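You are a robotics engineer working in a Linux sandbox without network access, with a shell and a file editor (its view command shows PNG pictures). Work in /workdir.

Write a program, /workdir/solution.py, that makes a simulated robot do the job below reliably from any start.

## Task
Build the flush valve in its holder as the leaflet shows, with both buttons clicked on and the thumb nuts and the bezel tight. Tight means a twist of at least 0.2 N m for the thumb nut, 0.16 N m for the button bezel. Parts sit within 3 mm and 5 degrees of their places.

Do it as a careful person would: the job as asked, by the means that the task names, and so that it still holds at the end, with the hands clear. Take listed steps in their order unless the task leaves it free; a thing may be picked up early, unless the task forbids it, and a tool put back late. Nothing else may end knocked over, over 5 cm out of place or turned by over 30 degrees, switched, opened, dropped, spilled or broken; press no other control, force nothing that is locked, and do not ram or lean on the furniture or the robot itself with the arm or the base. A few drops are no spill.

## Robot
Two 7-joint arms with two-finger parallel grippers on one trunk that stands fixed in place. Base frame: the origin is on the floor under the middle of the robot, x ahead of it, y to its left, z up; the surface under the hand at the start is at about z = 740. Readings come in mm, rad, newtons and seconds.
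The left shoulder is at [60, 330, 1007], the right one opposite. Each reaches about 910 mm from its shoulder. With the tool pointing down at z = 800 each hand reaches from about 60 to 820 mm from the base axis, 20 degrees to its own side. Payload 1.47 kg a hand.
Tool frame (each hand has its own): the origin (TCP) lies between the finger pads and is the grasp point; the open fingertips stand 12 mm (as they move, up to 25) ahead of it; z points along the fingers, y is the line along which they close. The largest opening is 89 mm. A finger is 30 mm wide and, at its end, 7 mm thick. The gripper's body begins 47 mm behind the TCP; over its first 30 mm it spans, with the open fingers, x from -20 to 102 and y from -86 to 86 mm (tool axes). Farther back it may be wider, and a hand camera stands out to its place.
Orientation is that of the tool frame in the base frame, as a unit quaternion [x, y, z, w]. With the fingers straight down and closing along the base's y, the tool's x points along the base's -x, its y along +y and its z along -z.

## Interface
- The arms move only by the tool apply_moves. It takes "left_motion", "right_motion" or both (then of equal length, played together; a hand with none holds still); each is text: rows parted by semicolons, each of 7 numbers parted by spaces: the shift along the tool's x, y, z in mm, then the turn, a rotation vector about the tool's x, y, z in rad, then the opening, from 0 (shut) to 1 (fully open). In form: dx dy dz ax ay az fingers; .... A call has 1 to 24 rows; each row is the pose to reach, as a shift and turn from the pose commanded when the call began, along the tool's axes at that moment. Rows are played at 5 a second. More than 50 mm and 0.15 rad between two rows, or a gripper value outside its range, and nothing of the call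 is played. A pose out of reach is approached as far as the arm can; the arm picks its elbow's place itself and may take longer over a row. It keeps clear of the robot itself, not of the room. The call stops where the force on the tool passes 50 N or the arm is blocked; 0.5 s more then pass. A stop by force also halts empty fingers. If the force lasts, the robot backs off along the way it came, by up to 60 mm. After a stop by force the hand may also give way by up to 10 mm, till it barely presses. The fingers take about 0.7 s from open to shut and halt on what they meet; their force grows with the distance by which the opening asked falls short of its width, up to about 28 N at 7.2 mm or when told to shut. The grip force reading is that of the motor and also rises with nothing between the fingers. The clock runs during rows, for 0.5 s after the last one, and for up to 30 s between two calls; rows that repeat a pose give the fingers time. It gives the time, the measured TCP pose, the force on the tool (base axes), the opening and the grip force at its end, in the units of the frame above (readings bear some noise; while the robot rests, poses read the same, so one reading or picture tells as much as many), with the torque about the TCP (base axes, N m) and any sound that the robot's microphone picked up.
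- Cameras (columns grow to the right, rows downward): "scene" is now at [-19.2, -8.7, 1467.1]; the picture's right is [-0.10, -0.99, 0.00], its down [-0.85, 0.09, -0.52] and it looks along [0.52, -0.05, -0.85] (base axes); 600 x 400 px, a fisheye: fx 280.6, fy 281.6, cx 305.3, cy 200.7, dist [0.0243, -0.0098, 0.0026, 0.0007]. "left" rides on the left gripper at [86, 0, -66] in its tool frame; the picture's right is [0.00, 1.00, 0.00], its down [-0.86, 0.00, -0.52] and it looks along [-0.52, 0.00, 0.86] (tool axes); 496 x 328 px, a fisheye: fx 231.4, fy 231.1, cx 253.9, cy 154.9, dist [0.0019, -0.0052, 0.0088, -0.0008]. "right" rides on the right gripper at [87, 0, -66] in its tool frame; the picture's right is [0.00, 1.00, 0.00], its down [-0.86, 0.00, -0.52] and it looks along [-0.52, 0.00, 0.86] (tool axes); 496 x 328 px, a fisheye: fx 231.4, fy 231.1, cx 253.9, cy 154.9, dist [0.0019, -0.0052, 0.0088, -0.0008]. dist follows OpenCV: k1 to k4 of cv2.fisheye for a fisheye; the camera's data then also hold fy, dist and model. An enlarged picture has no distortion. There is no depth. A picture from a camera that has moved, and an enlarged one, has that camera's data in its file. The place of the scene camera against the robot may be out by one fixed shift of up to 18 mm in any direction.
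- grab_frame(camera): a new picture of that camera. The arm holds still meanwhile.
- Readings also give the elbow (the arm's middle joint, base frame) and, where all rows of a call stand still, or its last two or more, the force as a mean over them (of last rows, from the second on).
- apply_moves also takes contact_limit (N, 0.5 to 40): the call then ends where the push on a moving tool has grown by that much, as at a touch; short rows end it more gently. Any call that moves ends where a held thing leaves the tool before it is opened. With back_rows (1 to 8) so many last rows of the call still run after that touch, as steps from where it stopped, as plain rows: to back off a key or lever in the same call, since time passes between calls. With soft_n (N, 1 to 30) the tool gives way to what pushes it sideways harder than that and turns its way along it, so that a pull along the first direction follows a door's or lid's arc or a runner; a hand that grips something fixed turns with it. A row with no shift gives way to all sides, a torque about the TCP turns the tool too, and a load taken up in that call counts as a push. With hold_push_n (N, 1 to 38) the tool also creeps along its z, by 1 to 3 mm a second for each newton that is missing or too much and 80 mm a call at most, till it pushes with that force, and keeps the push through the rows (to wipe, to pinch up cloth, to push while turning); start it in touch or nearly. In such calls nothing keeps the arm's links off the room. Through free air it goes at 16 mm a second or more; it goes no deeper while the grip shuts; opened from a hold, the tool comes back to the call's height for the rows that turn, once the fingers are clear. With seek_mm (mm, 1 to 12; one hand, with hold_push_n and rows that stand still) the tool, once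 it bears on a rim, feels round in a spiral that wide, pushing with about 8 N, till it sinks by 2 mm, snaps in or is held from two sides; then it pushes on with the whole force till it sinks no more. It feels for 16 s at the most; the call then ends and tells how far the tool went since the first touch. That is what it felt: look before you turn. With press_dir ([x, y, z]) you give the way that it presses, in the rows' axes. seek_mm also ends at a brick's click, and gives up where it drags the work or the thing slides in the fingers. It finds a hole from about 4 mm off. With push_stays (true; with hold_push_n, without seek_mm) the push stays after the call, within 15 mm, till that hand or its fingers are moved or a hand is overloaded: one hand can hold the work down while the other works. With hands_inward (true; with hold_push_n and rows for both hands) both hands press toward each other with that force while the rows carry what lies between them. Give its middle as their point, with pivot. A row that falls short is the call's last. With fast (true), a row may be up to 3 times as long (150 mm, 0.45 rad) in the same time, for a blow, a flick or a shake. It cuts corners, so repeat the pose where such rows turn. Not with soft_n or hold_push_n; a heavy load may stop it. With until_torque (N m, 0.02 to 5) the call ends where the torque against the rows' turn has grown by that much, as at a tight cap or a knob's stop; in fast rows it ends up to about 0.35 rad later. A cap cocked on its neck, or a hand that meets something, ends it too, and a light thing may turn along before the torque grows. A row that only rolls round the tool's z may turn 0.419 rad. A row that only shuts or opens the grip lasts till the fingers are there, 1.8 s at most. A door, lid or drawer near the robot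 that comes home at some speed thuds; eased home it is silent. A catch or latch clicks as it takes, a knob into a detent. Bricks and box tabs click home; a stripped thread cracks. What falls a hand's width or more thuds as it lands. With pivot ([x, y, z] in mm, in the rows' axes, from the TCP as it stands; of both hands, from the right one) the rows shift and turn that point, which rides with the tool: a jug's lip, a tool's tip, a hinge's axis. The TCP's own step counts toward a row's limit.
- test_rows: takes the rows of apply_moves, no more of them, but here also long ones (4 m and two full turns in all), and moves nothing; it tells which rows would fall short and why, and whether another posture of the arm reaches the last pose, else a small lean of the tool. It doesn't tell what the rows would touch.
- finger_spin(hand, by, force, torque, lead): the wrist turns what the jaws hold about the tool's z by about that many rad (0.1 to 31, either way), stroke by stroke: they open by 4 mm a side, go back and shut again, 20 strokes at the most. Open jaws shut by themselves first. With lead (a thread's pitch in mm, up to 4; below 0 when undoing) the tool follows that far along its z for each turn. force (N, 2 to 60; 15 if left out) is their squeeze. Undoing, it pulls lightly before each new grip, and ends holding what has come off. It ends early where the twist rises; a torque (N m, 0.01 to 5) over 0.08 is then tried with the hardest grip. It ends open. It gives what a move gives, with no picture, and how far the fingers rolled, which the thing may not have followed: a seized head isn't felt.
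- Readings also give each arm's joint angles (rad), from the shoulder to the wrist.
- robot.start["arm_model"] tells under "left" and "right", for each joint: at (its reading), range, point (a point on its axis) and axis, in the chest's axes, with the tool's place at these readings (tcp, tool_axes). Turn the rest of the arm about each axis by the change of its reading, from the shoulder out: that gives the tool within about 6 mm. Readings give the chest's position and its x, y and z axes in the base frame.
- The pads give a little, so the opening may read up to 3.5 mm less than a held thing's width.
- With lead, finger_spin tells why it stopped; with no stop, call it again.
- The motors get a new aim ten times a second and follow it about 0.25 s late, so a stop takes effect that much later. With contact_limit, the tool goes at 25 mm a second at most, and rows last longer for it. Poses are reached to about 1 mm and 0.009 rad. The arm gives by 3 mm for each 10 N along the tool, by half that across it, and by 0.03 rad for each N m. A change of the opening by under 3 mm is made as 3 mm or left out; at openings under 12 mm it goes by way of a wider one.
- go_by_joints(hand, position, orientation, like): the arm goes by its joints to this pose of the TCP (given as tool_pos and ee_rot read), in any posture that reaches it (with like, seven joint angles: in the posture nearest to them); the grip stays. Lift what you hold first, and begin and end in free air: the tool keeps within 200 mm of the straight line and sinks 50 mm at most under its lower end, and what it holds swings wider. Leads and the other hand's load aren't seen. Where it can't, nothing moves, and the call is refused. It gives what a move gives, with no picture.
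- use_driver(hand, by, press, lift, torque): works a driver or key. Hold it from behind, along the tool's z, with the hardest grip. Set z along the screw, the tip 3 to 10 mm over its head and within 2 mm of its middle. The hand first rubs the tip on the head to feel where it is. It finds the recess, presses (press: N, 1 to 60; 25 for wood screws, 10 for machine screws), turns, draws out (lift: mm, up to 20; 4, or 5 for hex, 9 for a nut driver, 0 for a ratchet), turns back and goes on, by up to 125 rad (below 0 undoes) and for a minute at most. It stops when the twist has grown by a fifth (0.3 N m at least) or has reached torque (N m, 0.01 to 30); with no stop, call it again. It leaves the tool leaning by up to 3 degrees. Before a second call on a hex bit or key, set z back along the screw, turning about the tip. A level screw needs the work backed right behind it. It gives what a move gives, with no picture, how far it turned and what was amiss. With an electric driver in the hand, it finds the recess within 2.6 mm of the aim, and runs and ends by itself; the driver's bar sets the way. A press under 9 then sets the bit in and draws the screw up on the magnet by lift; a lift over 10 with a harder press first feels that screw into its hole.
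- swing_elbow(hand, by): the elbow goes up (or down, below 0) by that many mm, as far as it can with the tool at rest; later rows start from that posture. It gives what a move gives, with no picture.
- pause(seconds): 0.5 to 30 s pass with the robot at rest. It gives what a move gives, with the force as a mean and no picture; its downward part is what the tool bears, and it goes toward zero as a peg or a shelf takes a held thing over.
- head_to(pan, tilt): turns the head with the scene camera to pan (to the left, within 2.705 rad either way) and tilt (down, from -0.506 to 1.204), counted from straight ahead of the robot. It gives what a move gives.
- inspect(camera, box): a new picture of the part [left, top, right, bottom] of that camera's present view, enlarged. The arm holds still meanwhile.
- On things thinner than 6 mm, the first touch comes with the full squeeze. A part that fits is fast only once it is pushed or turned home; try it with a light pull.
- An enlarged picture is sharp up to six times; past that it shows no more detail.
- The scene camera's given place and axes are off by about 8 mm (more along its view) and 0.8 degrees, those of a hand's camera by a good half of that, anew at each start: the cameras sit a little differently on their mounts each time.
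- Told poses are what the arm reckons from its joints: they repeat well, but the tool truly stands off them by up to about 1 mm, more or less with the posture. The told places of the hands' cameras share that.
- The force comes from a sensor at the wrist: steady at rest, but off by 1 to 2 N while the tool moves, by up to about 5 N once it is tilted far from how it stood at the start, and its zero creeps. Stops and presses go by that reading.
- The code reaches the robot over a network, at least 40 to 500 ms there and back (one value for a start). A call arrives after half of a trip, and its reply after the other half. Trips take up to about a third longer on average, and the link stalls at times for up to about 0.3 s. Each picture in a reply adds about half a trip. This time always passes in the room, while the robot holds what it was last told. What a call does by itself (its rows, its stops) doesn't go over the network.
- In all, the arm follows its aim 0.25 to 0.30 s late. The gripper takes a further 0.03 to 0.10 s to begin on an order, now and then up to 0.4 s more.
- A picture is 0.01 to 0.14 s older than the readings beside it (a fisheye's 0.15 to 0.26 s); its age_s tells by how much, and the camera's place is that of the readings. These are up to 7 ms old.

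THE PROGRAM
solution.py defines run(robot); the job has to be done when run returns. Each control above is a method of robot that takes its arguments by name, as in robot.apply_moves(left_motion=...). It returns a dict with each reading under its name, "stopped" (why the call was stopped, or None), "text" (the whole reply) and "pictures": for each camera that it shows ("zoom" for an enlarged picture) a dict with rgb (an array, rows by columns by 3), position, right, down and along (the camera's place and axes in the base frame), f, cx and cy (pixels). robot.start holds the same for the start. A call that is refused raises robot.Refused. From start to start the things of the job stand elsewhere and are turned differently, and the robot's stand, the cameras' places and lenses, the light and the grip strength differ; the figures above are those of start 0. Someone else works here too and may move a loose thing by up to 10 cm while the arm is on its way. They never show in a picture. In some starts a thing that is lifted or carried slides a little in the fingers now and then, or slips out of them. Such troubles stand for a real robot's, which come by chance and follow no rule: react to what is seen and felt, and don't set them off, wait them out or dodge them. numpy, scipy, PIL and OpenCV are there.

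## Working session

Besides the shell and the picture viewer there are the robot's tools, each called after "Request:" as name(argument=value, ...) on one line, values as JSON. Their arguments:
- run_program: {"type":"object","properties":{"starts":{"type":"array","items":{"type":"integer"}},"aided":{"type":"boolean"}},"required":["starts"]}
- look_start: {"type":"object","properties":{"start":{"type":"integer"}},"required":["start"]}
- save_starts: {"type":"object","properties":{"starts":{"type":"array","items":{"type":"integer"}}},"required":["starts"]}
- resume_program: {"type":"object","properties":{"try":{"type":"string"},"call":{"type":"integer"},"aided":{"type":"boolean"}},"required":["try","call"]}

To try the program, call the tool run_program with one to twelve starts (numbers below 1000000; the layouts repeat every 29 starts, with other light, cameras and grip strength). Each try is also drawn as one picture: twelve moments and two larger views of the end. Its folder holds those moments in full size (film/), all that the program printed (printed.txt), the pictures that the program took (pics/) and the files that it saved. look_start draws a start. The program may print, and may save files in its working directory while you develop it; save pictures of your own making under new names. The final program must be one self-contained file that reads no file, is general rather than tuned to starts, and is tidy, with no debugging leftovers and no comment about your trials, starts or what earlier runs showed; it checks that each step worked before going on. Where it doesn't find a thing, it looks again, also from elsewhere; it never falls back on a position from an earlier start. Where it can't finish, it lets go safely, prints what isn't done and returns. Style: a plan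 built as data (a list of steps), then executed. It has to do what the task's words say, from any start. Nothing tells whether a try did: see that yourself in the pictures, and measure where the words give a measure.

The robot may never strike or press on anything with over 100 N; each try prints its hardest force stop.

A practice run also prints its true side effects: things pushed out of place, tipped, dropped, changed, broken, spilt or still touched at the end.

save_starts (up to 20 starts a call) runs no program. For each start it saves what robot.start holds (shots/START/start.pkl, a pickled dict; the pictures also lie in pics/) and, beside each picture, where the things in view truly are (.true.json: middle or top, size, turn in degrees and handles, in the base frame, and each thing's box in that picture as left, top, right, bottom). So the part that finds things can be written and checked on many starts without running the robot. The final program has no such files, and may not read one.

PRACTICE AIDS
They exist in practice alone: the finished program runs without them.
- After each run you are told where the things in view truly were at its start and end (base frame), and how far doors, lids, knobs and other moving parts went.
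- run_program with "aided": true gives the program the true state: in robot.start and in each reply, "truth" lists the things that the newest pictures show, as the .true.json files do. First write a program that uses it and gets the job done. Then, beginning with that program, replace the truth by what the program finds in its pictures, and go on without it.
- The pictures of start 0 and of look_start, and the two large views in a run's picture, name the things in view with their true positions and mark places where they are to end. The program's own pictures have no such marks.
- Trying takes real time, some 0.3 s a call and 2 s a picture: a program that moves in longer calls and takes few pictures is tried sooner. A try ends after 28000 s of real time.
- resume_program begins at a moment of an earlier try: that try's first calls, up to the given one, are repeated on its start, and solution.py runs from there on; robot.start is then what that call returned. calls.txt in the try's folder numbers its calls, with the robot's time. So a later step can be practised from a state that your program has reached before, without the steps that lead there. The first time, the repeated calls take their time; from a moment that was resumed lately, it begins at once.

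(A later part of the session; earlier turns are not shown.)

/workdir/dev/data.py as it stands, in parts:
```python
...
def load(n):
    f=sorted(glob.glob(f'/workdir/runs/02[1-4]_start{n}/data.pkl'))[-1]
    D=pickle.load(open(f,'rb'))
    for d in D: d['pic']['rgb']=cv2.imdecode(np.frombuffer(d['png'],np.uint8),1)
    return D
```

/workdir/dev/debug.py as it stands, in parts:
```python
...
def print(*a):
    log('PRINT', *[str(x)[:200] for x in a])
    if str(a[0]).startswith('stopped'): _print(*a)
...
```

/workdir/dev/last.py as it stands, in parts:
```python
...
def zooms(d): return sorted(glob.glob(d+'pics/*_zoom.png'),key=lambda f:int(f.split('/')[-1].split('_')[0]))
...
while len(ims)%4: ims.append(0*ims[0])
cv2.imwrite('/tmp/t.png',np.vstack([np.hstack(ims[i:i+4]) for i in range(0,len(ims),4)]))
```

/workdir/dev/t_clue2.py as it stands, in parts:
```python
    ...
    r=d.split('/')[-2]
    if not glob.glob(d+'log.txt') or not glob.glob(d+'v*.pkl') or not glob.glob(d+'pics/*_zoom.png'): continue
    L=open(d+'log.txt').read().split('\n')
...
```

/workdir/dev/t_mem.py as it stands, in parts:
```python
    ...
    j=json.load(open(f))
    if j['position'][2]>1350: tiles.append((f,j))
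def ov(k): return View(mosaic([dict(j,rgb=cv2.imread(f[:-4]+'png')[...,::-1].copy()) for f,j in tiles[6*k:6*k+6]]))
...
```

Request:
run_program(starts=[2030,2031,2035,2042,2043,2050,2051,2053,2054,2056,2057,2058], aided=false)

```text
start 2030: the program ran to its end; ended at 1538 s after 765 calls; force stops 0; side effects: none; picture: runs/058_start2030/film.png
truly, at the start (base frame, mm): valve seal middle [436.0, 218.0, 748.0], turned 138.0 degrees; overflow tube middle [662.0, 234.0, 789.0], turned -7.0 degrees; large float middle [573.0, 275.0, 753.0], turned 86.0 degrees; float collar middle [553.0, 161.0, 747.0], turned 123.0 degrees; small float middle [724.0, 34.0, 751.0], turned 97.0 degrees; float collar middle [578.0, 351.0, 747.0], turned 17.0 degrees; column spacer middle [683.0, 101.0, 790.0], turned -64.0 degrees; push rod middle [565.0, -266.0, 763.0], turned -90.0 degrees; column spacer middle [683.0, -153.0, 790.0], turned 174.0 degrees; push rod middle [565.0, -314.0, 763.0], turned -90.0 degrees; valve bridge middle [496.0, -42.0, 755.0], turned -99.0 degrees; thumb nut middle [631.0, -218.0, 747.0], turned -66.0 degrees; thumb nut middle [734.0, -110.0, 747.0], turned -101.0 degrees; small flush button middle [512.0, -218.0, 749.0], turned -94.0 degrees; large flush button middle [496.0, -333.0, 752.0], turned 127.0 degrees; button bezel middle [704.0, -394.0, 756.0], turned 129.0 degrees
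truly, at the end (base frame, mm): valve seal middle [594.0, 0.0, 790.0], turned 121.0 degrees; overflow tube middle [595.0, 1.0, 835.0], turned -12.0 degrees; large float middle [595.0, 1.0, 805.0], turned 62.0 degrees; float collar middle [595.0, 2.0, 825.0], turned 108.0 degrees; small float middle [595.0, 1.0, 844.0], turned 100.0 degrees; float collar middle [595.0, 1.0, 862.0], turned -11.0 degrees; column spacer middle [594.0, 62.0, 826.0], turned -57.0 degrees; push rod middle [594.0, 12.0, 907.0], turned -60.0 degrees; column spacer middle [596.0, -72.0, 826.0], turned -172.0 degrees; push rod middle [594.0, -12.0, 907.0], turned -27.0 degrees; valve bridge middle [595.0, -5.0, 891.0], turned -89.0 degrees; thumb nut middle [596.0, -72.0, 892.0], turned -62.0 degrees; thumb nut middle [594.0, 62.0, 892.0], turned -66.0 degrees; small flush button middle [595.0, 12.0, 919.0], turned -89.0 degrees; large flush button middle [595.0, -9.0, 919.0], turned -90.0 degrees; button bezel middle [595.0, 0.0, 912.0], turned 160.0 degrees
done: find the holder and the parts
done: make room about the holder
done: push the seal onto its seat
done: put the overflow tube on the seal
done: put the large float on the tube
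done: put the first collar on the tube
done: put the small float on the tube
done: put the second collar on the tube
done: put a spacer on its column
done: put a spacer on its column
done: put the bridge on the columns
done: put a thumb nut on its column
done: tighten the thumb nut
done: put a thumb nut on its column
done: tighten the thumb nut
done: put a push rod into the bridge
done: put a push rod into the bridge
done: put the large button on its rod
done: click the button on
done: put the small button on its rod
done: click the button on
done: put the bezel over the buttons
done: tighten the bezel
done: let go and take the hands clear

start 2031: the program ran to its end; ended at 1585 s after 780 calls; force stops 0; side effects: none; picture: runs/058_start2031/film.png
truly, at the start (base frame, mm): valve seal middle [526.0, 300.0, 748.0], turned -134.0 degrees; overflow tube middle [783.0, 192.0, 789.0], turned 77.0 degrees; large float middle [670.0, 257.0, 753.0], turned 144.0 degrees; float collar middle [751.0, 389.0, 747.0], turned 13.0 degrees; small float middle [586.0, 411.0, 751.0], turned 132.0 degrees; float collar middle [479.0, 396.0, 747.0], turned -159.0 degrees; column spacer middle [447.0, -70.0, 790.0], turned -84.0 degrees; push rod middle [565.0, -166.0, 763.0], turned -90.0 degrees; column spacer middle [700.0, 73.0, 790.0], turned 35.0 degrees; push rod middle [565.0, -214.0, 763.0], turned -90.0 degrees; valve bridge middle [461.0, 165.0, 755.0], turned 32.0 degrees; thumb nut middle [496.0, -140.0, 747.0], turned -173.0 degrees; thumb nut middle [683.0, -293.0, 747.0], turned -156.0 degrees; small flush button middle [703.0, -116.0, 749.0], turned 86.0 degrees; large flush button middle [556.0, -313.0, 752.0], turned 172.0 degrees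; button bezel middle [525.0, -55.0, 756.0], turned 163.0 degrees
truly, at the end (base frame, mm): valve seal middle [594.0, 101.0, 790.0], turned -162.0 degrees; overflow tube middle [595.0, 100.0, 835.0], turned 62.0 degrees; large float middle [595.0, 101.0, 805.0], turned 127.0 degrees; float collar middle [595.0, 100.0, 862.0], turned -14.0 degrees; small float middle [595.0, 100.0, 844.0], turned 104.0 degrees; float collar middle [595.0, 101.0, 825.0], turned 167.0 degrees; column spacer middle [596.0, 29.0, 826.0], turned -76.0 degrees; push rod middle [594.0, 113.0, 907.0], turned -63.0 degrees; column spacer middle [594.0, 163.0, 826.0], turned 48.0 degrees; push rod middle [595.0, 89.0, 907.0], turned -87.0 degrees; valve bridge middle [595.0, 96.0, 891.0], turned -89.0 degrees; thumb nut middle [594.0, 162.0, 892.0], turned -171.0 degrees; thumb nut middle [596.0, 28.0, 892.0], turned -135.0 degrees; small flush button middle [594.0, 113.0, 919.0], turned -89.0 degrees; large flush button middle [595.0, 92.0, 919.0], turned -89.0 degrees; button bezel middle [595.0, 101.0, 912.0], turned -165.0 degrees
done: find the holder and the parts
done: make room about the holder
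done: push the seal onto its seat
done: put the overflow tube on the seal
done: put the large float on the tube
done: put the first collar on the tube
done: put the small float on the tube
done: put the second collar on the tube
done: put a spacer on its column
done: put a spacer on its column
done: put the bridge on the columns
done: put a thumb nut on its column
done: tighten the thumb nut
done: put a thumb nut on its column
done: tighten the thumb nut
done: put a push rod into the bridge
done: put a push rod into the bridge
done: put the large button on its rod
done: click the button on
done: put the small button on its rod
done: click the button on
done: put the bezel over the buttons
done: tighten the bezel
done: let go and take the hands clear

start 2035: the program ran to its end; ended at 1447 s after 781 calls; force stops 0; side effects: none; picture: runs/058_start2035/film.png
truly, at the start (base frame, mm): valve seal middle [531.0, 480.0, 748.0], turned 168.0 degrees; overflow tube middle [494.0, 259.0, 789.0], turned -74.0 degrees; large float middle [413.0, 441.0, 753.0], turned 0.0 degrees; float collar middle [632.0, 472.0, 747.0], turned 88.0 degrees; small float middle [606.0, 348.0, 751.0], turned 124.0 degrees; float collar middle [759.0, 368.0, 747.0], turned 62.0 degrees; column spacer middle [506.0, -106.0, 790.0], turned -65.0 degrees; push rod middle [565.0, -166.0, 763.0], turned -90.0 degrees; column spacer middle [656.0, -251.0, 790.0], turned 121.0 degrees; push rod middle [565.0, -214.0, 763.0], turned -90.0 degrees; valve bridge middle [466.0, 55.0, 755.0], turned -62.0 degrees; thumb nut middle [831.0, -113.0, 747.0], turned -80.0 degrees; thumb nut middle [731.0, 215.0, 747.0], turned -119.0 degrees; small flush button middle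 [511.0, -266.0, 749.0], turned 20.0 degrees; large flush button middle [454.0, -235.0, 752.0], turned -82.0 degrees; button bezel middle [728.0, 12.0, 756.0], turned -116.0 degrees
truly, at the end (base frame, mm): valve seal middle [595.0, 101.0, 790.0], turned 121.0 degrees; overflow tube middle [594.0, 100.0, 835.0], turned -87.0 degrees; large float middle [595.0, 100.0, 805.0], turned -43.0 degrees; float collar middle [595.0, 100.0, 862.0], turned 62.0 degrees; small float middle [595.0, 100.0, 844.0], turned 95.0 degrees; float collar middle [595.0, 100.0, 825.0], turned 34.0 degrees; column spacer middle [594.0, 163.0, 826.0], turned -35.0 degrees; push rod middle [594.0, 113.0, 907.0], turned -57.0 degrees; column spacer middle [595.0, 29.0, 826.0], turned 139.0 degrees; push rod middle [595.0, 89.0, 907.0], turned -89.0 degrees; valve bridge middle [595.0, 96.0, 891.0], turned -89.0 degrees; thumb nut middle [596.0, 28.0, 892.0], turned -78.0 degrees; thumb nut middle [594.0, 162.0, 892.0], turned -146.0 degrees; small flush button middle [594.0, 114.0, 919.0], turned -89.0 degrees; large flush button middle [595.0, 92.0, 919.0], turned -90.0 degrees; button bezel middle [594.0, 101.0, 912.0], turned -113.0 degrees
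done: find the holder and the parts
done: make room about the holder
done: push the seal onto its seat
done: put the overflow tube on the seal
done: put the large float on the tube
done: put the first collar on the tube
done: put the small float on the tube
done: put the second collar on the tube
done: put a spacer on its column
done: put a spacer on its column
put the bridge on the columns: the valve bridge does not lie as it seemed to
done: put the bridge on the columns
done: put a thumb nut on its column
done: tighten the thumb nut
done: put a thumb nut on its column
done: tighten the thumb nut
done: put a push rod into the bridge
done: put a push rod into the bridge
done: put the large button on its rod
done: click the button on
done: put the small button on its rod
done: click the button on
done: put the bezel over the buttons
done: tighten the bezel
done: let go and take the hands clear

start 2042: the program ran to its end; ended at 1189 s after 607 calls; force stops 0; side effects: none; picture: runs/058_start2042/film.png
truly, at the start (base frame, mm): valve seal middle [566.0, 153.0, 748.0], turned -26.0 degrees; overflow tube middle [776.0, 29.0, 789.0], turned -155.0 degrees; large float middle [655.0, 246.0, 753.0], turned 114.0 degrees; float collar middle [458.0, 152.0, 747.0], turned 168.0 degrees; small float middle [475.0, 235.0, 751.0], turned 122.0 degrees; float collar middle [618.0, 324.0, 747.0], turned 142.0 degrees; column spacer middle [512.0, -244.0, 790.0], turned 153.0 degrees; push rod middle [565.0, -266.0, 763.0], turned -90.0 degrees; column spacer middle [560.0, -136.0, 790.0], turned -114.0 degrees; push rod middle [565.0, -314.0, 763.0], turned -90.0 degrees; valve bridge middle [434.0, 11.0, 755.0], turned 106.0 degrees; thumb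 nut middle [430.0, -117.0, 747.0], turned -71.0 degrees; thumb nut middle [616.0, -230.0, 747.0], turned 161.0 degrees; small flush button middle [411.0, -298.0, 749.0], turned 86.0 degrees; large flush button middle [839.0, -301.0, 752.0], turned 178.0 degrees; button bezel middle [762.0, -270.0, 756.0], turned -78.0 degrees
truly, at the end (base frame, mm): valve seal middle [595.0, 1.0, 790.0], turned -37.0 degrees; overflow tube middle [595.0, 1.0, 835.0], turned -153.0 degrees; large float middle [595.0, 1.0, 805.0], turned 115.0 degrees; float collar middle [595.0, 1.0, 825.0], turned 152.0 degrees; small float middle [595.0, 1.0, 844.0], turned 108.0 degrees; float collar middle [595.0, 2.0, 862.0], turned 112.0 degrees; column spacer middle [596.0, -71.0, 826.0], turned 158.0 degrees; push rod middle [596.0, 13.0, 907.0], turned -59.0 degrees; column spacer middle [595.0, 63.0, 826.0], turned -98.0 degrees; push rod middle [596.0, -11.0, 907.0], turned -30.0 degrees; valve bridge middle [596.0, -4.0, 891.0], turned -89.0 degrees; thumb nut middle [594.0, 63.0, 892.0], turned -64.0 degrees; thumb nut middle [596.0, -71.0, 892.0], turned 164.0 degrees; small flush button middle [411.0, -298.0, 749.0], turned 86.0 degrees; large flush button middle [922.0, -297.0, 752.0], turned 177.0 degrees; button bezel middle [762.0, -270.0, 756.0], turned -78.0 degrees
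done: find the holder and the parts
done: make room about the holder
done: push the seal onto its seat
done: put the overflow tube on the seal
done: put the large float on the tube
done: put the first collar on the tube
done: put the small float on the tube
done: put the second collar on the tube
done: put a spacer on its column
done: put a spacer on its column
done: put the bridge on the columns
done: put a thumb nut on its column
done: tighten the thumb nut
done: put a thumb nut on its column
done: tighten the thumb nut
done: put a push rod into the bridge
done: put a push rod into the bridge
put the large button on its rod: the large flush button does not lie as it seemed to
put the large button on its rod: the large flush button does not lie as it seemed to
put the large button on its rod: the large flush button does not lie as it seemed to
put the large button on its rod: the large flush button does not lie as it seemed to
stopped: too much went wrong in trying to put the large button on its rod
not done: put the large button on its rod; click the button on; put the small button on its rod; click the button on; put the bezel over the buttons; tighten the bezel
done: let go and take the hands clear

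start 2043: the program ran to its end; ended at 1608 s after 794 calls; force stops 0; side effects: none; picture: runs/058_start2043/film.png
truly, at the start (base frame, mm): valve seal middle [508.0, 57.0, 748.0], turned -106.0 degrees; overflow tube middle [578.0, 333.0, 789.0], turned 82.0 degrees; large float middle [516.0, 144.0, 753.0], turned 170.0 degrees; float collar middle [708.0, -8.0, 747.0], turned 60.0 degrees; small float middle [600.0, 94.0, 751.0], turned 131.0 degrees; float collar middle [611.0, 241.0, 747.0], turned 16.0 degrees; column spacer middle [689.0, -117.0, 790.0], turned 76.0 degrees; push rod middle [565.0, -316.0, 763.0], turned -90.0 degrees; column spacer middle [793.0, -255.0, 790.0], turned 17.0 degrees; push rod middle [565.0, -364.0, 763.0], turned -90.0 degrees; valve bridge middle [427.0, 10.0, 755.0], turned -92.0 degrees; thumb nut middle [559.0, -242.0, 747.0], turned 150.0 degrees; thumb nut middle [598.0, -431.0, 747.0], turned 54.0 degrees; small flush button middle [720.0, -213.0, 749.0], turned 114.0 degrees; large flush button middle [592.0, -186.0, 752.0], turned 92.0 degrees; button bezel middle [507.0, -411.0, 756.0], turned 110.0 degrees
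truly, at the end (base frame, mm): valve seal middle [594.0, -50.0, 790.0], turned -106.0 degrees; overflow tube middle [595.0, -50.0, 835.0], turned 54.0 degrees; large float middle [595.0, -50.0, 805.0], turned 158.0 degrees; float collar middle [596.0, -50.0, 825.0], turned 79.0 degrees; small float middle [595.0, -50.0, 844.0], turned 120.0 degrees; float collar middle [595.0, -51.0, 862.0], turned -7.0 degrees; column spacer middle [593.0, 12.0, 826.0], turned 92.0 degrees; push rod middle [594.0, -38.0, 907.0], turned -58.0 degrees; column spacer middle [596.0, -123.0, 826.0], turned 31.0 degrees; push rod middle [594.0, -62.0, 907.0], turned -12.0 degrees; valve bridge middle [594.0, -55.0, 891.0], turned -89.0 degrees; thumb nut middle [594.0, 12.0, 892.0], turned 154.0 degrees; thumb nut middle [596.0, -122.0, 892.0], turned 73.0 degrees; small flush button middle [594.0, -38.0, 919.0], turned -89.0 degrees; large flush button middle [594.0, -59.0, 919.0], turned -88.0 degrees; button bezel middle [594.0, -50.0, 912.0], turned 157.0 degrees
done: find the holder and the parts
done: make room about the holder
done: push the seal onto its seat
done: put the overflow tube on the seal
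done: put the large float on the tube
done: put the first collar on the tube
done: put the small float on the tube
done: put the second collar on the tube
done: put a spacer on its column
done: put a spacer on its column
done: put the bridge on the columns
done: put a thumb nut on its column
done: tighten the thumb nut
done: put a thumb nut on its column
done: tighten the thumb nut
done: put a push rod into the bridge
done: put a push rod into the bridge
put the large button on its rod: apply_moves was refused: row 1 steps farther than a row can; nothing moved
done: put the large button on its rod
done: click the button on
done: put the small button on its rod
done: click the button on
done: put the bezel over the buttons
done: tighten the bezel
done: let go and take the hands clear

start 2050: the program ran to its end; ended at 1853 s after 1008 calls; force stops 1, the hardest at 50 N; side effects: none; picture: runs/058_start2050/film.png
truly, at the start (base frame, mm): valve seal middle [699.0, 467.0, 748.0], turned -10.0 degrees; overflow tube middle [833.0, 194.0, 789.0], turned 52.0 degrees; large float middle [595.0, 424.0, 753.0], turned 43.0 degrees; float collar middle [548.0, 209.0, 747.0], turned 154.0 degrees; small float middle [861.0, 423.0, 751.0], turned -139.0 degrees; float collar middle [696.0, 293.0, 747.0], turned -163.0 degrees; column spacer middle [556.0, -134.0, 790.0], turned 121.0 degrees; push rod middle [665.0, -116.0, 763.0], turned -90.0 degrees; column spacer middle [727.0, -71.0, 790.0], turned -3.0 degrees; push rod middle [665.0, -164.0, 763.0], turned -90.0 degrees; valve bridge middle [554.0, -9.0, 755.0], turned 65.0 degrees; thumb nut middle [777.0, 71.0, 747.0], turned 173.0 degrees; thumb nut middle [751.0, -266.0, 747.0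], turned -90.0 degrees; small flush button middle [551.0, -255.0, 749.0], turned 42.0 degrees; large flush button middle [763.0, -153.0, 752.0], turned -61.0 degrees; button bezel middle [632.0, -290.0, 756.0], turned -123.0 degrees
truly, at the end (base frame, mm): valve seal middle [695.0, 149.0, 790.0], turned -34.0 degrees; overflow tube middle [695.0, 149.0, 835.0], turned 49.0 degrees; large float middle [694.0, 149.0, 805.0], turned 16.0 degrees; float collar middle [694.0, 148.0, 862.0], turned 153.0 degrees; small float middle [694.0, 149.0, 844.0], turned -153.0 degrees; float collar middle [695.0, 149.0, 825.0], turned -150.0 degrees; column spacer middle [696.0, 77.0, 826.0], turned 136.0 degrees; push rod middle [694.0, 161.0, 907.0], turned -76.0 degrees; column spacer middle [694.0, 211.0, 826.0], turned 12.0 degrees; push rod middle [695.0, 137.0, 907.0], turned -1.0 degrees; valve bridge middle [695.0, 144.0, 891.0], turned -89.0 degrees; thumb nut middle [694.0, 211.0, 892.0], turned 159.0 degrees; thumb nut middle [696.0, 77.0, 892.0], turned -72.0 degrees; small flush button middle [694.0, 162.0, 919.0], turned -88.0 degrees; large flush button middle [695.0, 140.0, 919.0], turned -89.0 degrees; button bezel middle [695.0, 149.0, 912.0], turned 9.0 degrees
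done: find the holder and the parts
done: make room about the holder
done: push the seal onto its seat
done: put the overflow tube on the seal
done: put the large float on the tube
done: put the first collar on the tube
done: put the small float on the tube
done: put the second collar on the tube
done: put a spacer on its column
done: put a spacer on its column
done: put the bridge on the columns
put a thumb nut on its column: the thumb nut has slipped out of the fingers
done: put a thumb nut on its column
done: tighten the thumb nut
done: put a thumb nut on its column
done: tighten the thumb nut
done: put a push rod into the bridge
put a push rod into the bridge: the push rod has slipped out of the fingers
done: put a push rod into the bridge
done: put the large button on its rod
done: click the button on
done: put the small button on its rod
done: click the button on
put the bezel over the buttons: the button bezel has slipped out of the fingers
done: put the bezel over the buttons
done: tighten the bezel
done: let go and take the hands clear

start 2051: the program ran to its end; ended at 1574 s after 875 calls; force stops 0; side effects: none; picture: runs/058_start2051/film.png
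truly, at the start (base frame, mm): valve seal middle [463.0, 205.0, 748.0], turned -150.0 degrees; overflow tube middle [670.0, 382.0, 789.0], turned -54.0 degrees; large float middle [412.0, 57.0, 753.0], turned 30.0 degrees; float collar middle [644.0, 200.0, 747.0], turned 177.0 degrees; small float middle [628.0, 278.0, 751.0], turned 102.0 degrees; float collar middle [679.0, 126.0, 747.0], turned -177.0 degrees; column spacer middle [411.0, -241.0, 790.0], turned -156.0 degrees; push rod middle [565.0, -216.0, 763.0], turned -90.0 degrees; column spacer middle [609.0, -327.0, 790.0], turned 173.0 degrees; push rod middle [565.0, -264.0, 763.0], turned -90.0 degrees; valve bridge middle [761.0, 16.0, 755.0], turned 152.0 degrees; thumb nut middle [525.0, -297.0, 747.0], turned -80.0 degrees; thumb nut middle [472.0, -167.0, 747.0], turned 73.0 degrees; small flush button middle [409.0, -154.0, 749.0], turned 171.0 degrees; large flush button middle [474.0, -67.0, 752.0], turned -58.0 degrees; button bezel middle [598.0, -118.0, 756.0], turned -15.0 degrees
truly, at the end (base frame, mm): valve seal middle [595.0, 49.0, 790.0], turned -162.0 degrees; overflow tube middle [595.0, 50.0, 835.0], turned -83.0 degrees; large float middle [595.0, 50.0, 805.0], turned 18.0 degrees; float collar middle [595.0, 50.0, 862.0], turned 162.0 degrees; small float middle [595.0, 50.0, 844.0], turned 73.0 degrees; float collar middle [595.0, 50.0, 825.0], turned 156.0 degrees; column spacer middle [594.0, 112.0, 826.0], turned -108.0 degrees; push rod middle [594.0, 62.0, 907.0], turned -60.0 degrees; column spacer middle [595.0, -22.0, 826.0], turned -91.0 degrees; push rod middle [594.0, 38.0, 907.0], turned -29.0 degrees; valve bridge middle [595.0, 45.0, 891.0], turned -89.0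 degrees; thumb nut middle [596.0, -22.0, 892.0], turned -63.0 degrees; thumb nut middle [594.0, 112.0, 892.0], turned 94.0 degrees; small flush button middle [594.0, 63.0, 919.0], turned -89.0 degrees; large flush button middle [595.0, 41.0, 919.0], turned -89.0 degrees; button bezel middle [595.0, 50.0, 912.0], turned 2.0 degrees
done: find the holder and the parts
done: make room about the holder
done: push the seal onto its seat
done: put the overflow tube on the seal
done: put the large float on the tube
done: put the first collar on the tube
done: put the small float on the tube
put the second collar on the tube: the float collar does not lie as it seemed to
done: put the second collar on the tube
done: put a spacer on its column
put a spacer on its column: the column spacer has slipped out of the fingers
done: put a spacer on its column
done: put the bridge on the columns
put a thumb nut on its column: the thumb nut has slipped out of the fingers
done: put a thumb nut on its column
done: tighten the thumb nut
done: put a thumb nut on its column
done: tighten the thumb nut
done: put a push rod into the bridge
done: put a push rod into the bridge
done: put the large button on its rod
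done: click the button on
done: put the small button on its rod
done: click the button on
done: put the bezel over the buttons
done: tighten the bezel
done: let go and take the hands clear

start 2053: the program ran to its end; ended at 1590 s after 749 calls; force stops 0; side effects: none; picture: runs/058_start2053/film.png
truly, at the start (base frame, mm): valve seal middle [475.0, 330.0, 748.0], turned -108.0 degrees; overflow tube middle [695.0, 46.0, 789.0], turned -159.0 degrees; large float middle [551.0, 411.0, 753.0], turned -84.0 degrees; float collar middle [673.0, 173.0, 747.0], turned -146.0 degrees; small float middle [694.0, 275.0, 751.0], turned 67.0 degrees; float collar middle [627.0, 267.0, 747.0], turned 92.0 degrees; column spacer middle [416.0, -262.0, 790.0], turned -60.0 degrees; push rod middle [565.0, -216.0, 763.0], turned -90.0 degrees; column spacer middle [529.0, -80.0, 790.0], turned 71.0 degrees; push rod middle [565.0, -264.0, 763.0], turned -90.0 degrees; valve bridge middle [456.0, 38.0, 755.0], turned 63.0 degrees; thumb nut middle [439.0, -85.0, 747.0], turned 83.0 degrees; thumb nut middle [773.0, -198.0, 747.0], turned -89.0 degrees; small flush button middle [733.0, -264.0, 749.0], turned -134.0 degrees; large flush button middle [669.0, -120.0, 752.0], turned 140.0 degrees; button bezel middle [489.0, -343.0, 756.0], turned -175.0 degrees
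truly, at the end (base frame, mm): valve seal middle [594.0, 50.0, 790.0], turned -139.0 degrees; overflow tube middle [595.0, 50.0, 835.0], turned -160.0 degrees; large float middle [595.0, 49.0, 805.0], turned -111.0 degrees; float collar middle [595.0, 49.0, 825.0], turned 165.0 degrees; small float middle [595.0, 49.0, 844.0], turned 38.0 degrees; float collar middle [595.0, 49.0, 862.0], turned 78.0 degrees; column spacer middle [596.0, -22.0, 826.0], turned -45.0 degrees; push rod middle [594.0, 61.0, 907.0], turned -57.0 degrees; column spacer middle [593.0, 111.0, 826.0], turned 90.0 degrees; push rod middle [595.0, 37.0, 907.0], turned -17.0 degrees; valve bridge middle [594.0, 44.0, 891.0], turned -89.0 degrees; thumb nut middle [594.0, 112.0, 892.0], turned 87.0 degrees; thumb nut middle [596.0, -22.0, 892.0], turned -101.0 degrees; small flush button middle [594.0, 62.0, 919.0], turned -89.0 degrees; large flush button middle [594.0, 40.0, 919.0], turned -91.0 degrees; button bezel middle [594.0, 49.0, 912.0], turned -144.0 degrees
done: find the holder and the parts
done: make room about the holder
done: push the seal onto its seat
done: put the overflow tube on the seal
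done: put the large float on the tube
done: put the first collar on the tube
done: put the small float on the tube
done: put the second collar on the tube
done: put a spacer on its column
done: put a spacer on its column
done: put the bridge on the columns
done: put a thumb nut on its column
done: tighten the thumb nut
done: put a thumb nut on its column
done: tighten the thumb nut
done: put a push rod into the bridge
done: put a push rod into the bridge
done: put the large button on its rod
done: click the button on
done: put the small button on its rod
done: click the button on
done: put the bezel over the buttons
done: tighten the bezel
done: let go and take the hands clear

start 2054: the program ran to its end; ended at 1336 s after 717 calls; force stops 0; side effects: none; picture: runs/058_start2054/film.png
truly, at the start (base frame, mm): valve seal middle [665.0, 74.0, 748.0], turned -10.0 degrees; overflow tube middle [558.0, 482.0, 789.0], turned -72.0 degrees; large float middle [599.0, 302.0, 753.0], turned -4.0 degrees; float collar middle [703.0, 461.0, 747.0], turned 169.0 degrees; small float middle [507.0, 267.0, 751.0], turned 180.0 degrees; float collar middle [418.0, 394.0, 747.0], turned 126.0 degrees; column spacer middle [408.0, -10.0, 790.0], turned -142.0 degrees; push rod middle [515.0, -166.0, 763.0], turned -90.0 degrees; column spacer middle [597.0, -167.0, 790.0], turned -78.0 degrees; push rod middle [515.0, -214.0, 763.0], turned -90.0 degrees; valve bridge middle [426.0, 155.0, 755.0], turned -91.0 degrees; thumb nut middle [362.0, 217.0, 747.0], turned -147.0 degrees; thumb nut middle [730.0, 67.0, 747.0], turned -117.0 degrees; small flush button middle [395.0, -64.0, 749.0], turned 110.0 degrees; large flush button middle [414.0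, -246.0, 752.0], turned 8.0 degrees; button bezel middle [727.0, -30.0, 756.0], turned 117.0 degrees
truly, at the end (base frame, mm): valve seal middle [544.0, 100.0, 790.0], turned -18.0 degrees; overflow tube middle [545.0, 100.0, 835.0], turned -115.0 degrees; large float middle [545.0, 100.0, 805.0], turned -32.0 degrees; float collar middle [544.0, 100.0, 862.0], turned 96.0 degrees; small float middle [544.0, 100.0, 844.0], turned 166.0 degrees; float collar middle [545.0, 101.0, 825.0], turned 93.0 degrees; column spacer middle [544.0, 161.0, 826.0], turned -108.0 degrees; push rod middle [544.0, 112.0, 907.0], turned -59.0 degrees; column spacer middle [546.0, 28.0, 826.0], turned -64.0 degrees; push rod middle [545.0, 88.0, 907.0], turned -48.0 degrees; valve bridge middle [545.0, 95.0, 891.0], turned -89.0 degrees; thumb nut middle [544.0, 161.0, 892.0], turned -174.0 degrees; thumb nut middle [546.0, 27.0, 892.0], turned -144.0 degrees; small flush button middle [544.0, 112.0, 919.0], turned -88.0 degrees; large flush button middle [545.0, 91.0, 919.0], turned -89.0 degrees; button bezel middle [544.0, 100.0, 912.0], turned 118.0 degrees
done: find the holder and the parts
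done: make room about the holder
done: push the seal onto its seat
done: put the overflow tube on the seal
done: put the large float on the tube
done: put the first collar on the tube
done: put the small float on the tube
done: put the second collar on the tube
done: put a spacer on its column
done: put a spacer on its column
done: put the bridge on the columns
done: put a thumb nut on its column
done: tighten the thumb nut
done: put a thumb nut on its column
done: tighten the thumb nut
done: put a push rod into the bridge
done: put a push rod into the bridge
done: put the large button on its rod
done: click the button on
done: put the small button on its rod
done: click the button on
done: put the bezel over the buttons
done: tighten the bezel
done: let go and take the hands clear

start 2056: the program ran to its end; ended at 1515 s after 756 calls; force stops 0; side effects: none; picture: runs/058_start2056/film.png
truly, at the start (base frame, mm): valve seal middle [414.0, -49.0, 748.0], turned 1.0 degrees; overflow tube middle [673.0, 337.0, 789.0], turned 48.0 degrees; large float middle [476.0, 351.0, 753.0], turned -118.0 degrees; float collar middle [389.0, 130.0, 747.0], turned -24.0 degrees; small float middle [695.0, 245.0, 751.0], turned 143.0 degrees; float collar middle [522.0, 271.0, 747.0], turned 26.0 degrees; column spacer middle [586.0, -402.0, 790.0], turned 58.0 degrees; push rod middle [515.0, -216.0, 763.0], turned -90.0 degrees; column spacer middle [369.0, -186.0, 790.0], turned -53.0 degrees; push rod middle [515.0, -264.0, 763.0], turned -90.0 degrees; valve bridge middle [651.0, 58.0, 755.0], turned 108.0 degrees; thumb nut middle [472.0, 38.0, 747.0], turned 150.0 degrees; thumb nut middle [419.0, 40.0, 747.0], turned -3.0 degrees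; small flush button middle [439.0, -196.0, 749.0], turned 0.0 degrees; large flush button middle [378.0, -252.0, 752.0], turned 75.0 degrees; button bezel middle [577.0, -129.0, 756.0], turned 66.0 degrees
truly, at the end (base frame, mm): valve seal middle [545.0, 49.0, 790.0], turned 2.0 degrees; overflow tube middle [545.0, 49.0, 835.0], turned 7.0 degrees; large float middle [545.0, 49.0, 805.0], turned -144.0 degrees; float collar middle [546.0, 49.0, 825.0], turned -17.0 degrees; small float middle [545.0, 49.0, 844.0], turned -138.0 degrees; float collar middle [545.0, 49.0, 862.0], turned -4.0 degrees; column spacer middle [547.0, -23.0, 826.0], turned 107.0 degrees; push rod middle [545.0, 61.0, 907.0], turned -60.0 degrees; column spacer middle [544.0, 112.0, 826.0], turned -35.0 degrees; push rod middle [545.0, 37.0, 907.0], turned -26.0 degrees; valve bridge middle [545.0, 44.0, 891.0], turned -89.0 degrees; thumb nut middle [546.0, -22.0, 892.0], turned 139.0 degrees; thumb nut middle [544.0, 112.0, 892.0], turned -6.0 degrees; small flush button middle [545.0, 62.0, 919.0], turned -89.0 degrees; large flush button middle [545.0, 40.0, 919.0], turned -88.0 degrees; button bezel middle [545.0, 49.0, 912.0], turned 83.0 degrees
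done: find the holder and the parts
done: make room about the holder
done: push the seal onto its seat
done: put the overflow tube on the seal
done: put the large float on the tube
done: put the first collar on the tube
done: put the small float on the tube
done: put the second collar on the tube
done: put a spacer on its column
done: put a spacer on its column
done: put the bridge on the columns
done: put a thumb nut on its column
done: tighten the thumb nut
done: put a thumb nut on its column
done: tighten the thumb nut
done: put a push rod into the bridge
done: put a push rod into the bridge
done: put the large button on its rod
done: click the button on
done: put the small button on its rod
done: click the button on
done: put the bezel over the buttons
done: tighten the bezel
done: let go and take the hands clear

start 2057: the program ran to its end; ended at 1417 s after 782 calls; force stops 0; side effects: none; picture: runs/058_start2057/film.png
truly, at the start (base frame, mm): valve seal middle [584.0, 503.0, 748.0], turned -63.0 degrees; overflow tube middle [738.0, 154.0, 789.0], turned -77.0 degrees; large float middle [426.0, 191.0, 753.0], turned -125.0 degrees; float collar middle [511.0, 209.0, 747.0], turned 153.0 degrees; small float middle [611.0, 317.0, 751.0], turned -7.0 degrees; float collar middle [465.0, 414.0, 747.0], turned 168.0 degrees; column spacer middle [435.0, -71.0, 790.0], turned 75.0 degrees; push rod middle [565.0, -166.0, 763.0], turned -90.0 degrees; column spacer middle [442.0, -169.0, 790.0], turned -38.0 degrees; push rod middle [565.0, -214.0, 763.0], turned -90.0 degrees; valve bridge middle [493.0, 47.0, 755.0], turned 105.0 degrees; thumb nut middle [588.0, -38.0, 747.0], turned 138.0 degrees; thumb nut middle [608.0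, -383.0, 747.0], turned -105.0 degrees; small flush button middle [651.0, -113.0, 749.0], turned -55.0 degrees; large flush button middle [468.0, -297.0, 752.0], turned 102.0 degrees; button bezel middle [750.0, -17.0, 756.0], turned 112.0 degrees
truly, at the end (base frame, mm): valve seal middle [595.0, 99.0, 790.0], turned -111.0 degrees; overflow tube middle [595.0, 100.0, 835.0], turned -61.0 degrees; large float middle [595.0, 101.0, 805.0], turned -125.0 degrees; float collar middle [595.0, 100.0, 826.0], turned 123.0 degrees; small float middle [595.0, 101.0, 844.0], turned -38.0 degrees; float collar middle [596.0, 101.0, 863.0], turned 136.0 degrees; column spacer middle [594.0, 161.0, 826.0], turned 106.0 degrees; push rod middle [594.0, 112.0, 907.0], turned -60.0 degrees; column spacer middle [596.0, 28.0, 826.0], turned -20.0 degrees; push rod middle [595.0, 88.0, 907.0], turned -89.0 degrees; valve bridge middle [595.0, 95.0, 891.0], turned -89.0 degrees; thumb nut middle [594.0, 161.0, 892.0], turned 154.0 degrees; thumb nut middle [596.0, 27.0, 892.0], turned -72.0 degrees; small flush button middle [594.0, 112.0, 919.0], turned -89.0 degrees; large flush button middle [595.0, 90.0, 919.0], turned -90.0 degrees; button bezel middle [594.0, 100.0, 912.0], turned 129.0 degrees
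done: find the holder and the parts
done: make room about the holder
done: push the seal onto its seat
done: put the overflow tube on the seal
done: put the large float on the tube
done: put the first collar on the tube
done: put the small float on the tube
done: put the second collar on the tube
done: put a spacer on its column
done: put a spacer on its column
done: put the bridge on the columns
done: put a thumb nut on its column
done: tighten the thumb nut
done: put a thumb nut on its column
done: tighten the thumb nut
done: put a push rod into the bridge
done: put a push rod into the bridge
done: put the large button on its rod
done: click the button on
done: put the small button on its rod
done: click the button on
done: put the bezel over the buttons
done: tighten the bezel
done: let go and take the hands clear

start 2058: the program ran to its end; ended at 1622 s after 899 calls; force stops 0; side effects: none; picture: runs/058_start2058/film.png
truly, at the start (base frame, mm): valve seal middle [479.0, 197.0, 748.0], turned 50.0 degrees; overflow tube middle [647.0, 346.0, 789.0], turned -126.0 degrees; large float middle [439.0, 424.0, 753.0], turned -158.0 degrees; float collar middle [444.0, 296.0, 747.0], turned 49.0 degrees; small float middle [746.0, 212.0, 751.0], turned 25.0 degrees; float collar middle [520.0, 366.0, 747.0], turned -71.0 degrees; column spacer middle [673.0, 142.0, 790.0], turned -67.0 degrees; push rod middle [565.0, -166.0, 763.0], turned -90.0 degrees; column spacer middle [714.0, -50.0, 790.0], turned -158.0 degrees; push rod middle [565.0, -214.0, 763.0], turned -90.0 degrees; valve bridge middle [460.0, 26.0, 755.0], turned -80.0 degrees; thumb nut middle [668.0, -210.0, 747.0], turned 21.0 degrees; thumb nut middle [530.0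, -354.0, 747.0], turned 82.0 degrees; small flush button middle [686.0, -286.0, 749.0], turned 35.0 degrees; large flush button middle [733.0, -116.0, 752.0], turned -75.0 degrees; button bezel middle [434.0, -200.0, 756.0], turned 77.0 degrees
truly, at the end (base frame, mm): valve seal middle [595.0, 98.0, 790.0], turned 35.0 degrees; overflow tube middle [595.0, 99.0, 835.0], turned -156.0 degrees; large float middle [594.0, 100.0, 805.0], turned 163.0 degrees; float collar middle [595.0, 100.0, 825.0], turned 44.0 degrees; small float middle [595.0, 100.0, 844.0], turned 11.0 degrees; float collar middle [595.0, 100.0, 862.0], turned -97.0 degrees; column spacer middle [593.0, 161.0, 826.0], turned -66.0 degrees; push rod middle [594.0, 111.0, 907.0], turned -73.0 degrees; column spacer middle [596.0, 28.0, 826.0], turned -140.0 degrees; push rod middle [594.0, 87.0, 907.0], turned -89.0 degrees; valve bridge middle [594.0, 94.0, 891.0], turned -89.0 degrees; thumb nut middle [594.0, 161.0, 892.0], turned 40.0 degrees; thumb nut middle [596.0, 27.0, 892.0], turned 98.0 degrees; small flush button middle [594.0, 111.0, 919.0], turned -89.0 degrees; large flush button middle [594.0, 90.0, 919.0], turned -90.0 degrees; button bezel middle [594.0, 99.0, 912.0], turned 113.0 degrees
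done: find the holder and the parts
done: make room about the holder
done: push the seal onto its seat
done: put the overflow tube on the seal
done: put the large float on the tube
done: put the first collar on the tube
done: put the small float on the tube
done: put the second collar on the tube
done: put a spacer on its column
done: put a spacer on its column
done: put the bridge on the columns
done: put a thumb nut on its column
done: tighten the thumb nut
put a thumb nut on its column: the thumb nut has slipped out of the fingers
done: put a thumb nut on its column
done: tighten the thumb nut
done: put a push rod into the bridge
done: put a push rod into the bridge
done: put the large button on its rod
done: click the button on
put the small button on its rod: the small flush button has slipped out of the fingers
done: put the small button on its rod
done: click the button on
done: put the bezel over the buttons
done: tighten the bezel
done: let go and take the hands clear
```

```bash
cd /workdir; kill $(cat /tmp/mon.pid); sort -k2 -n /tmp/mon.txt | head -2; tail -1 /tmp/mon.txt; awk '{for(i=4;i<=NF;i++) if($i>m) m=$i} END{print "max rss",m}' /tmp/mon.txt; tail -n 75 runs/058_start2042/calls.txt | awk '{printf "%s:%s ", $1, substr($4,1,5)}'; cat > dev/zooms.py <<'E'
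# zooms.py RUN_startN FROM TO : tiles of a try's enlarged pictures, by index
import sys,glob,cv2,json,numpy as np
d=f'/workdir/runs/{sys.argv[1]}/'; Z=sorted(glob.glob(d+'pics/*_zoom.png'),key=lambda f:int(f.split('/')[-1].split('_')[0]))
Z=[(k,f) for k,f in enumerate(Z) if json.load(open(f[:-3]+'json'))['position'][2]<1350]
a=int(sys.argv[2]); b=int(sys.argv[3]) or None; S=int(sys.argv[4]) if sys.argv[4:] else 220; n=1320//S; ims=[]
for k,f in Z[a:b]:
    im=cv2.imread(f); h,w=im.shape[:2]; s=S/max(h,w); im=cv2.resize(im,None,fx=s,fy=s,interpolation=cv2.INTER_AREA)
    t=np.zeros((S,S,3),np.uint8); t[:im.shape[0],:im.shape[1]]=im[:S,:S]; cv2.putText(t,f.split('/')[-1][:-9],(4,18),0,0.6,(0,255,255),2); ims.append(t)
print(len(Z))
while len(ims)%n: ims.append(0*ims[0])
cv2.imwrite('/tmp/t.png',np.vstack([np.hstack(ims[i:i+n]) for i in range(0,len(ims),n)]))
E
python dev/zooms.py 058_start2042 -24 0
```

```text
21:06:09 730 5 282 281 281 282 281 282 281 282 281 281 281 270 
21:06:55 754 5 211 288 282 282 282 282 281 282 282 281 282 281 
21:53:10 3608 5 
max rss 315
533:apply 534:apply 535:pause 536:inspe 537:apply 538:apply 539:apply 540:apply 541:apply 542:pause 543:inspe 544:test_ 545:apply 546:pause 547:inspe 548:pause 549:inspe 550:test_ 551:apply 552:apply 553:pause 554:inspe 555:apply 556:test_ 557:apply 558:pause 559:inspe 560:test_ 561:test_ 562:apply 563:pause 564:inspe 565:pause 566:inspe 567:test_ 568:apply 569:apply 570:pause 571:inspe 572:apply 573:test_ 574:apply 575:pause 576:inspe 577:test_ 578:test_ 579:apply 580:pause 581:inspe 582:pause 583:inspe 584:test_ 585:apply 586:apply 587:pause 588:inspe 589:apply 590:test_ 591:apply 592:pause 593:inspe 594:test_ 595:test_ 596:apply 597:pause 598:inspe 599:pause 600:inspe 601:test_ 602:apply 603:apply 604:pause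 605:inspe 606:apply 607:apply 104
```

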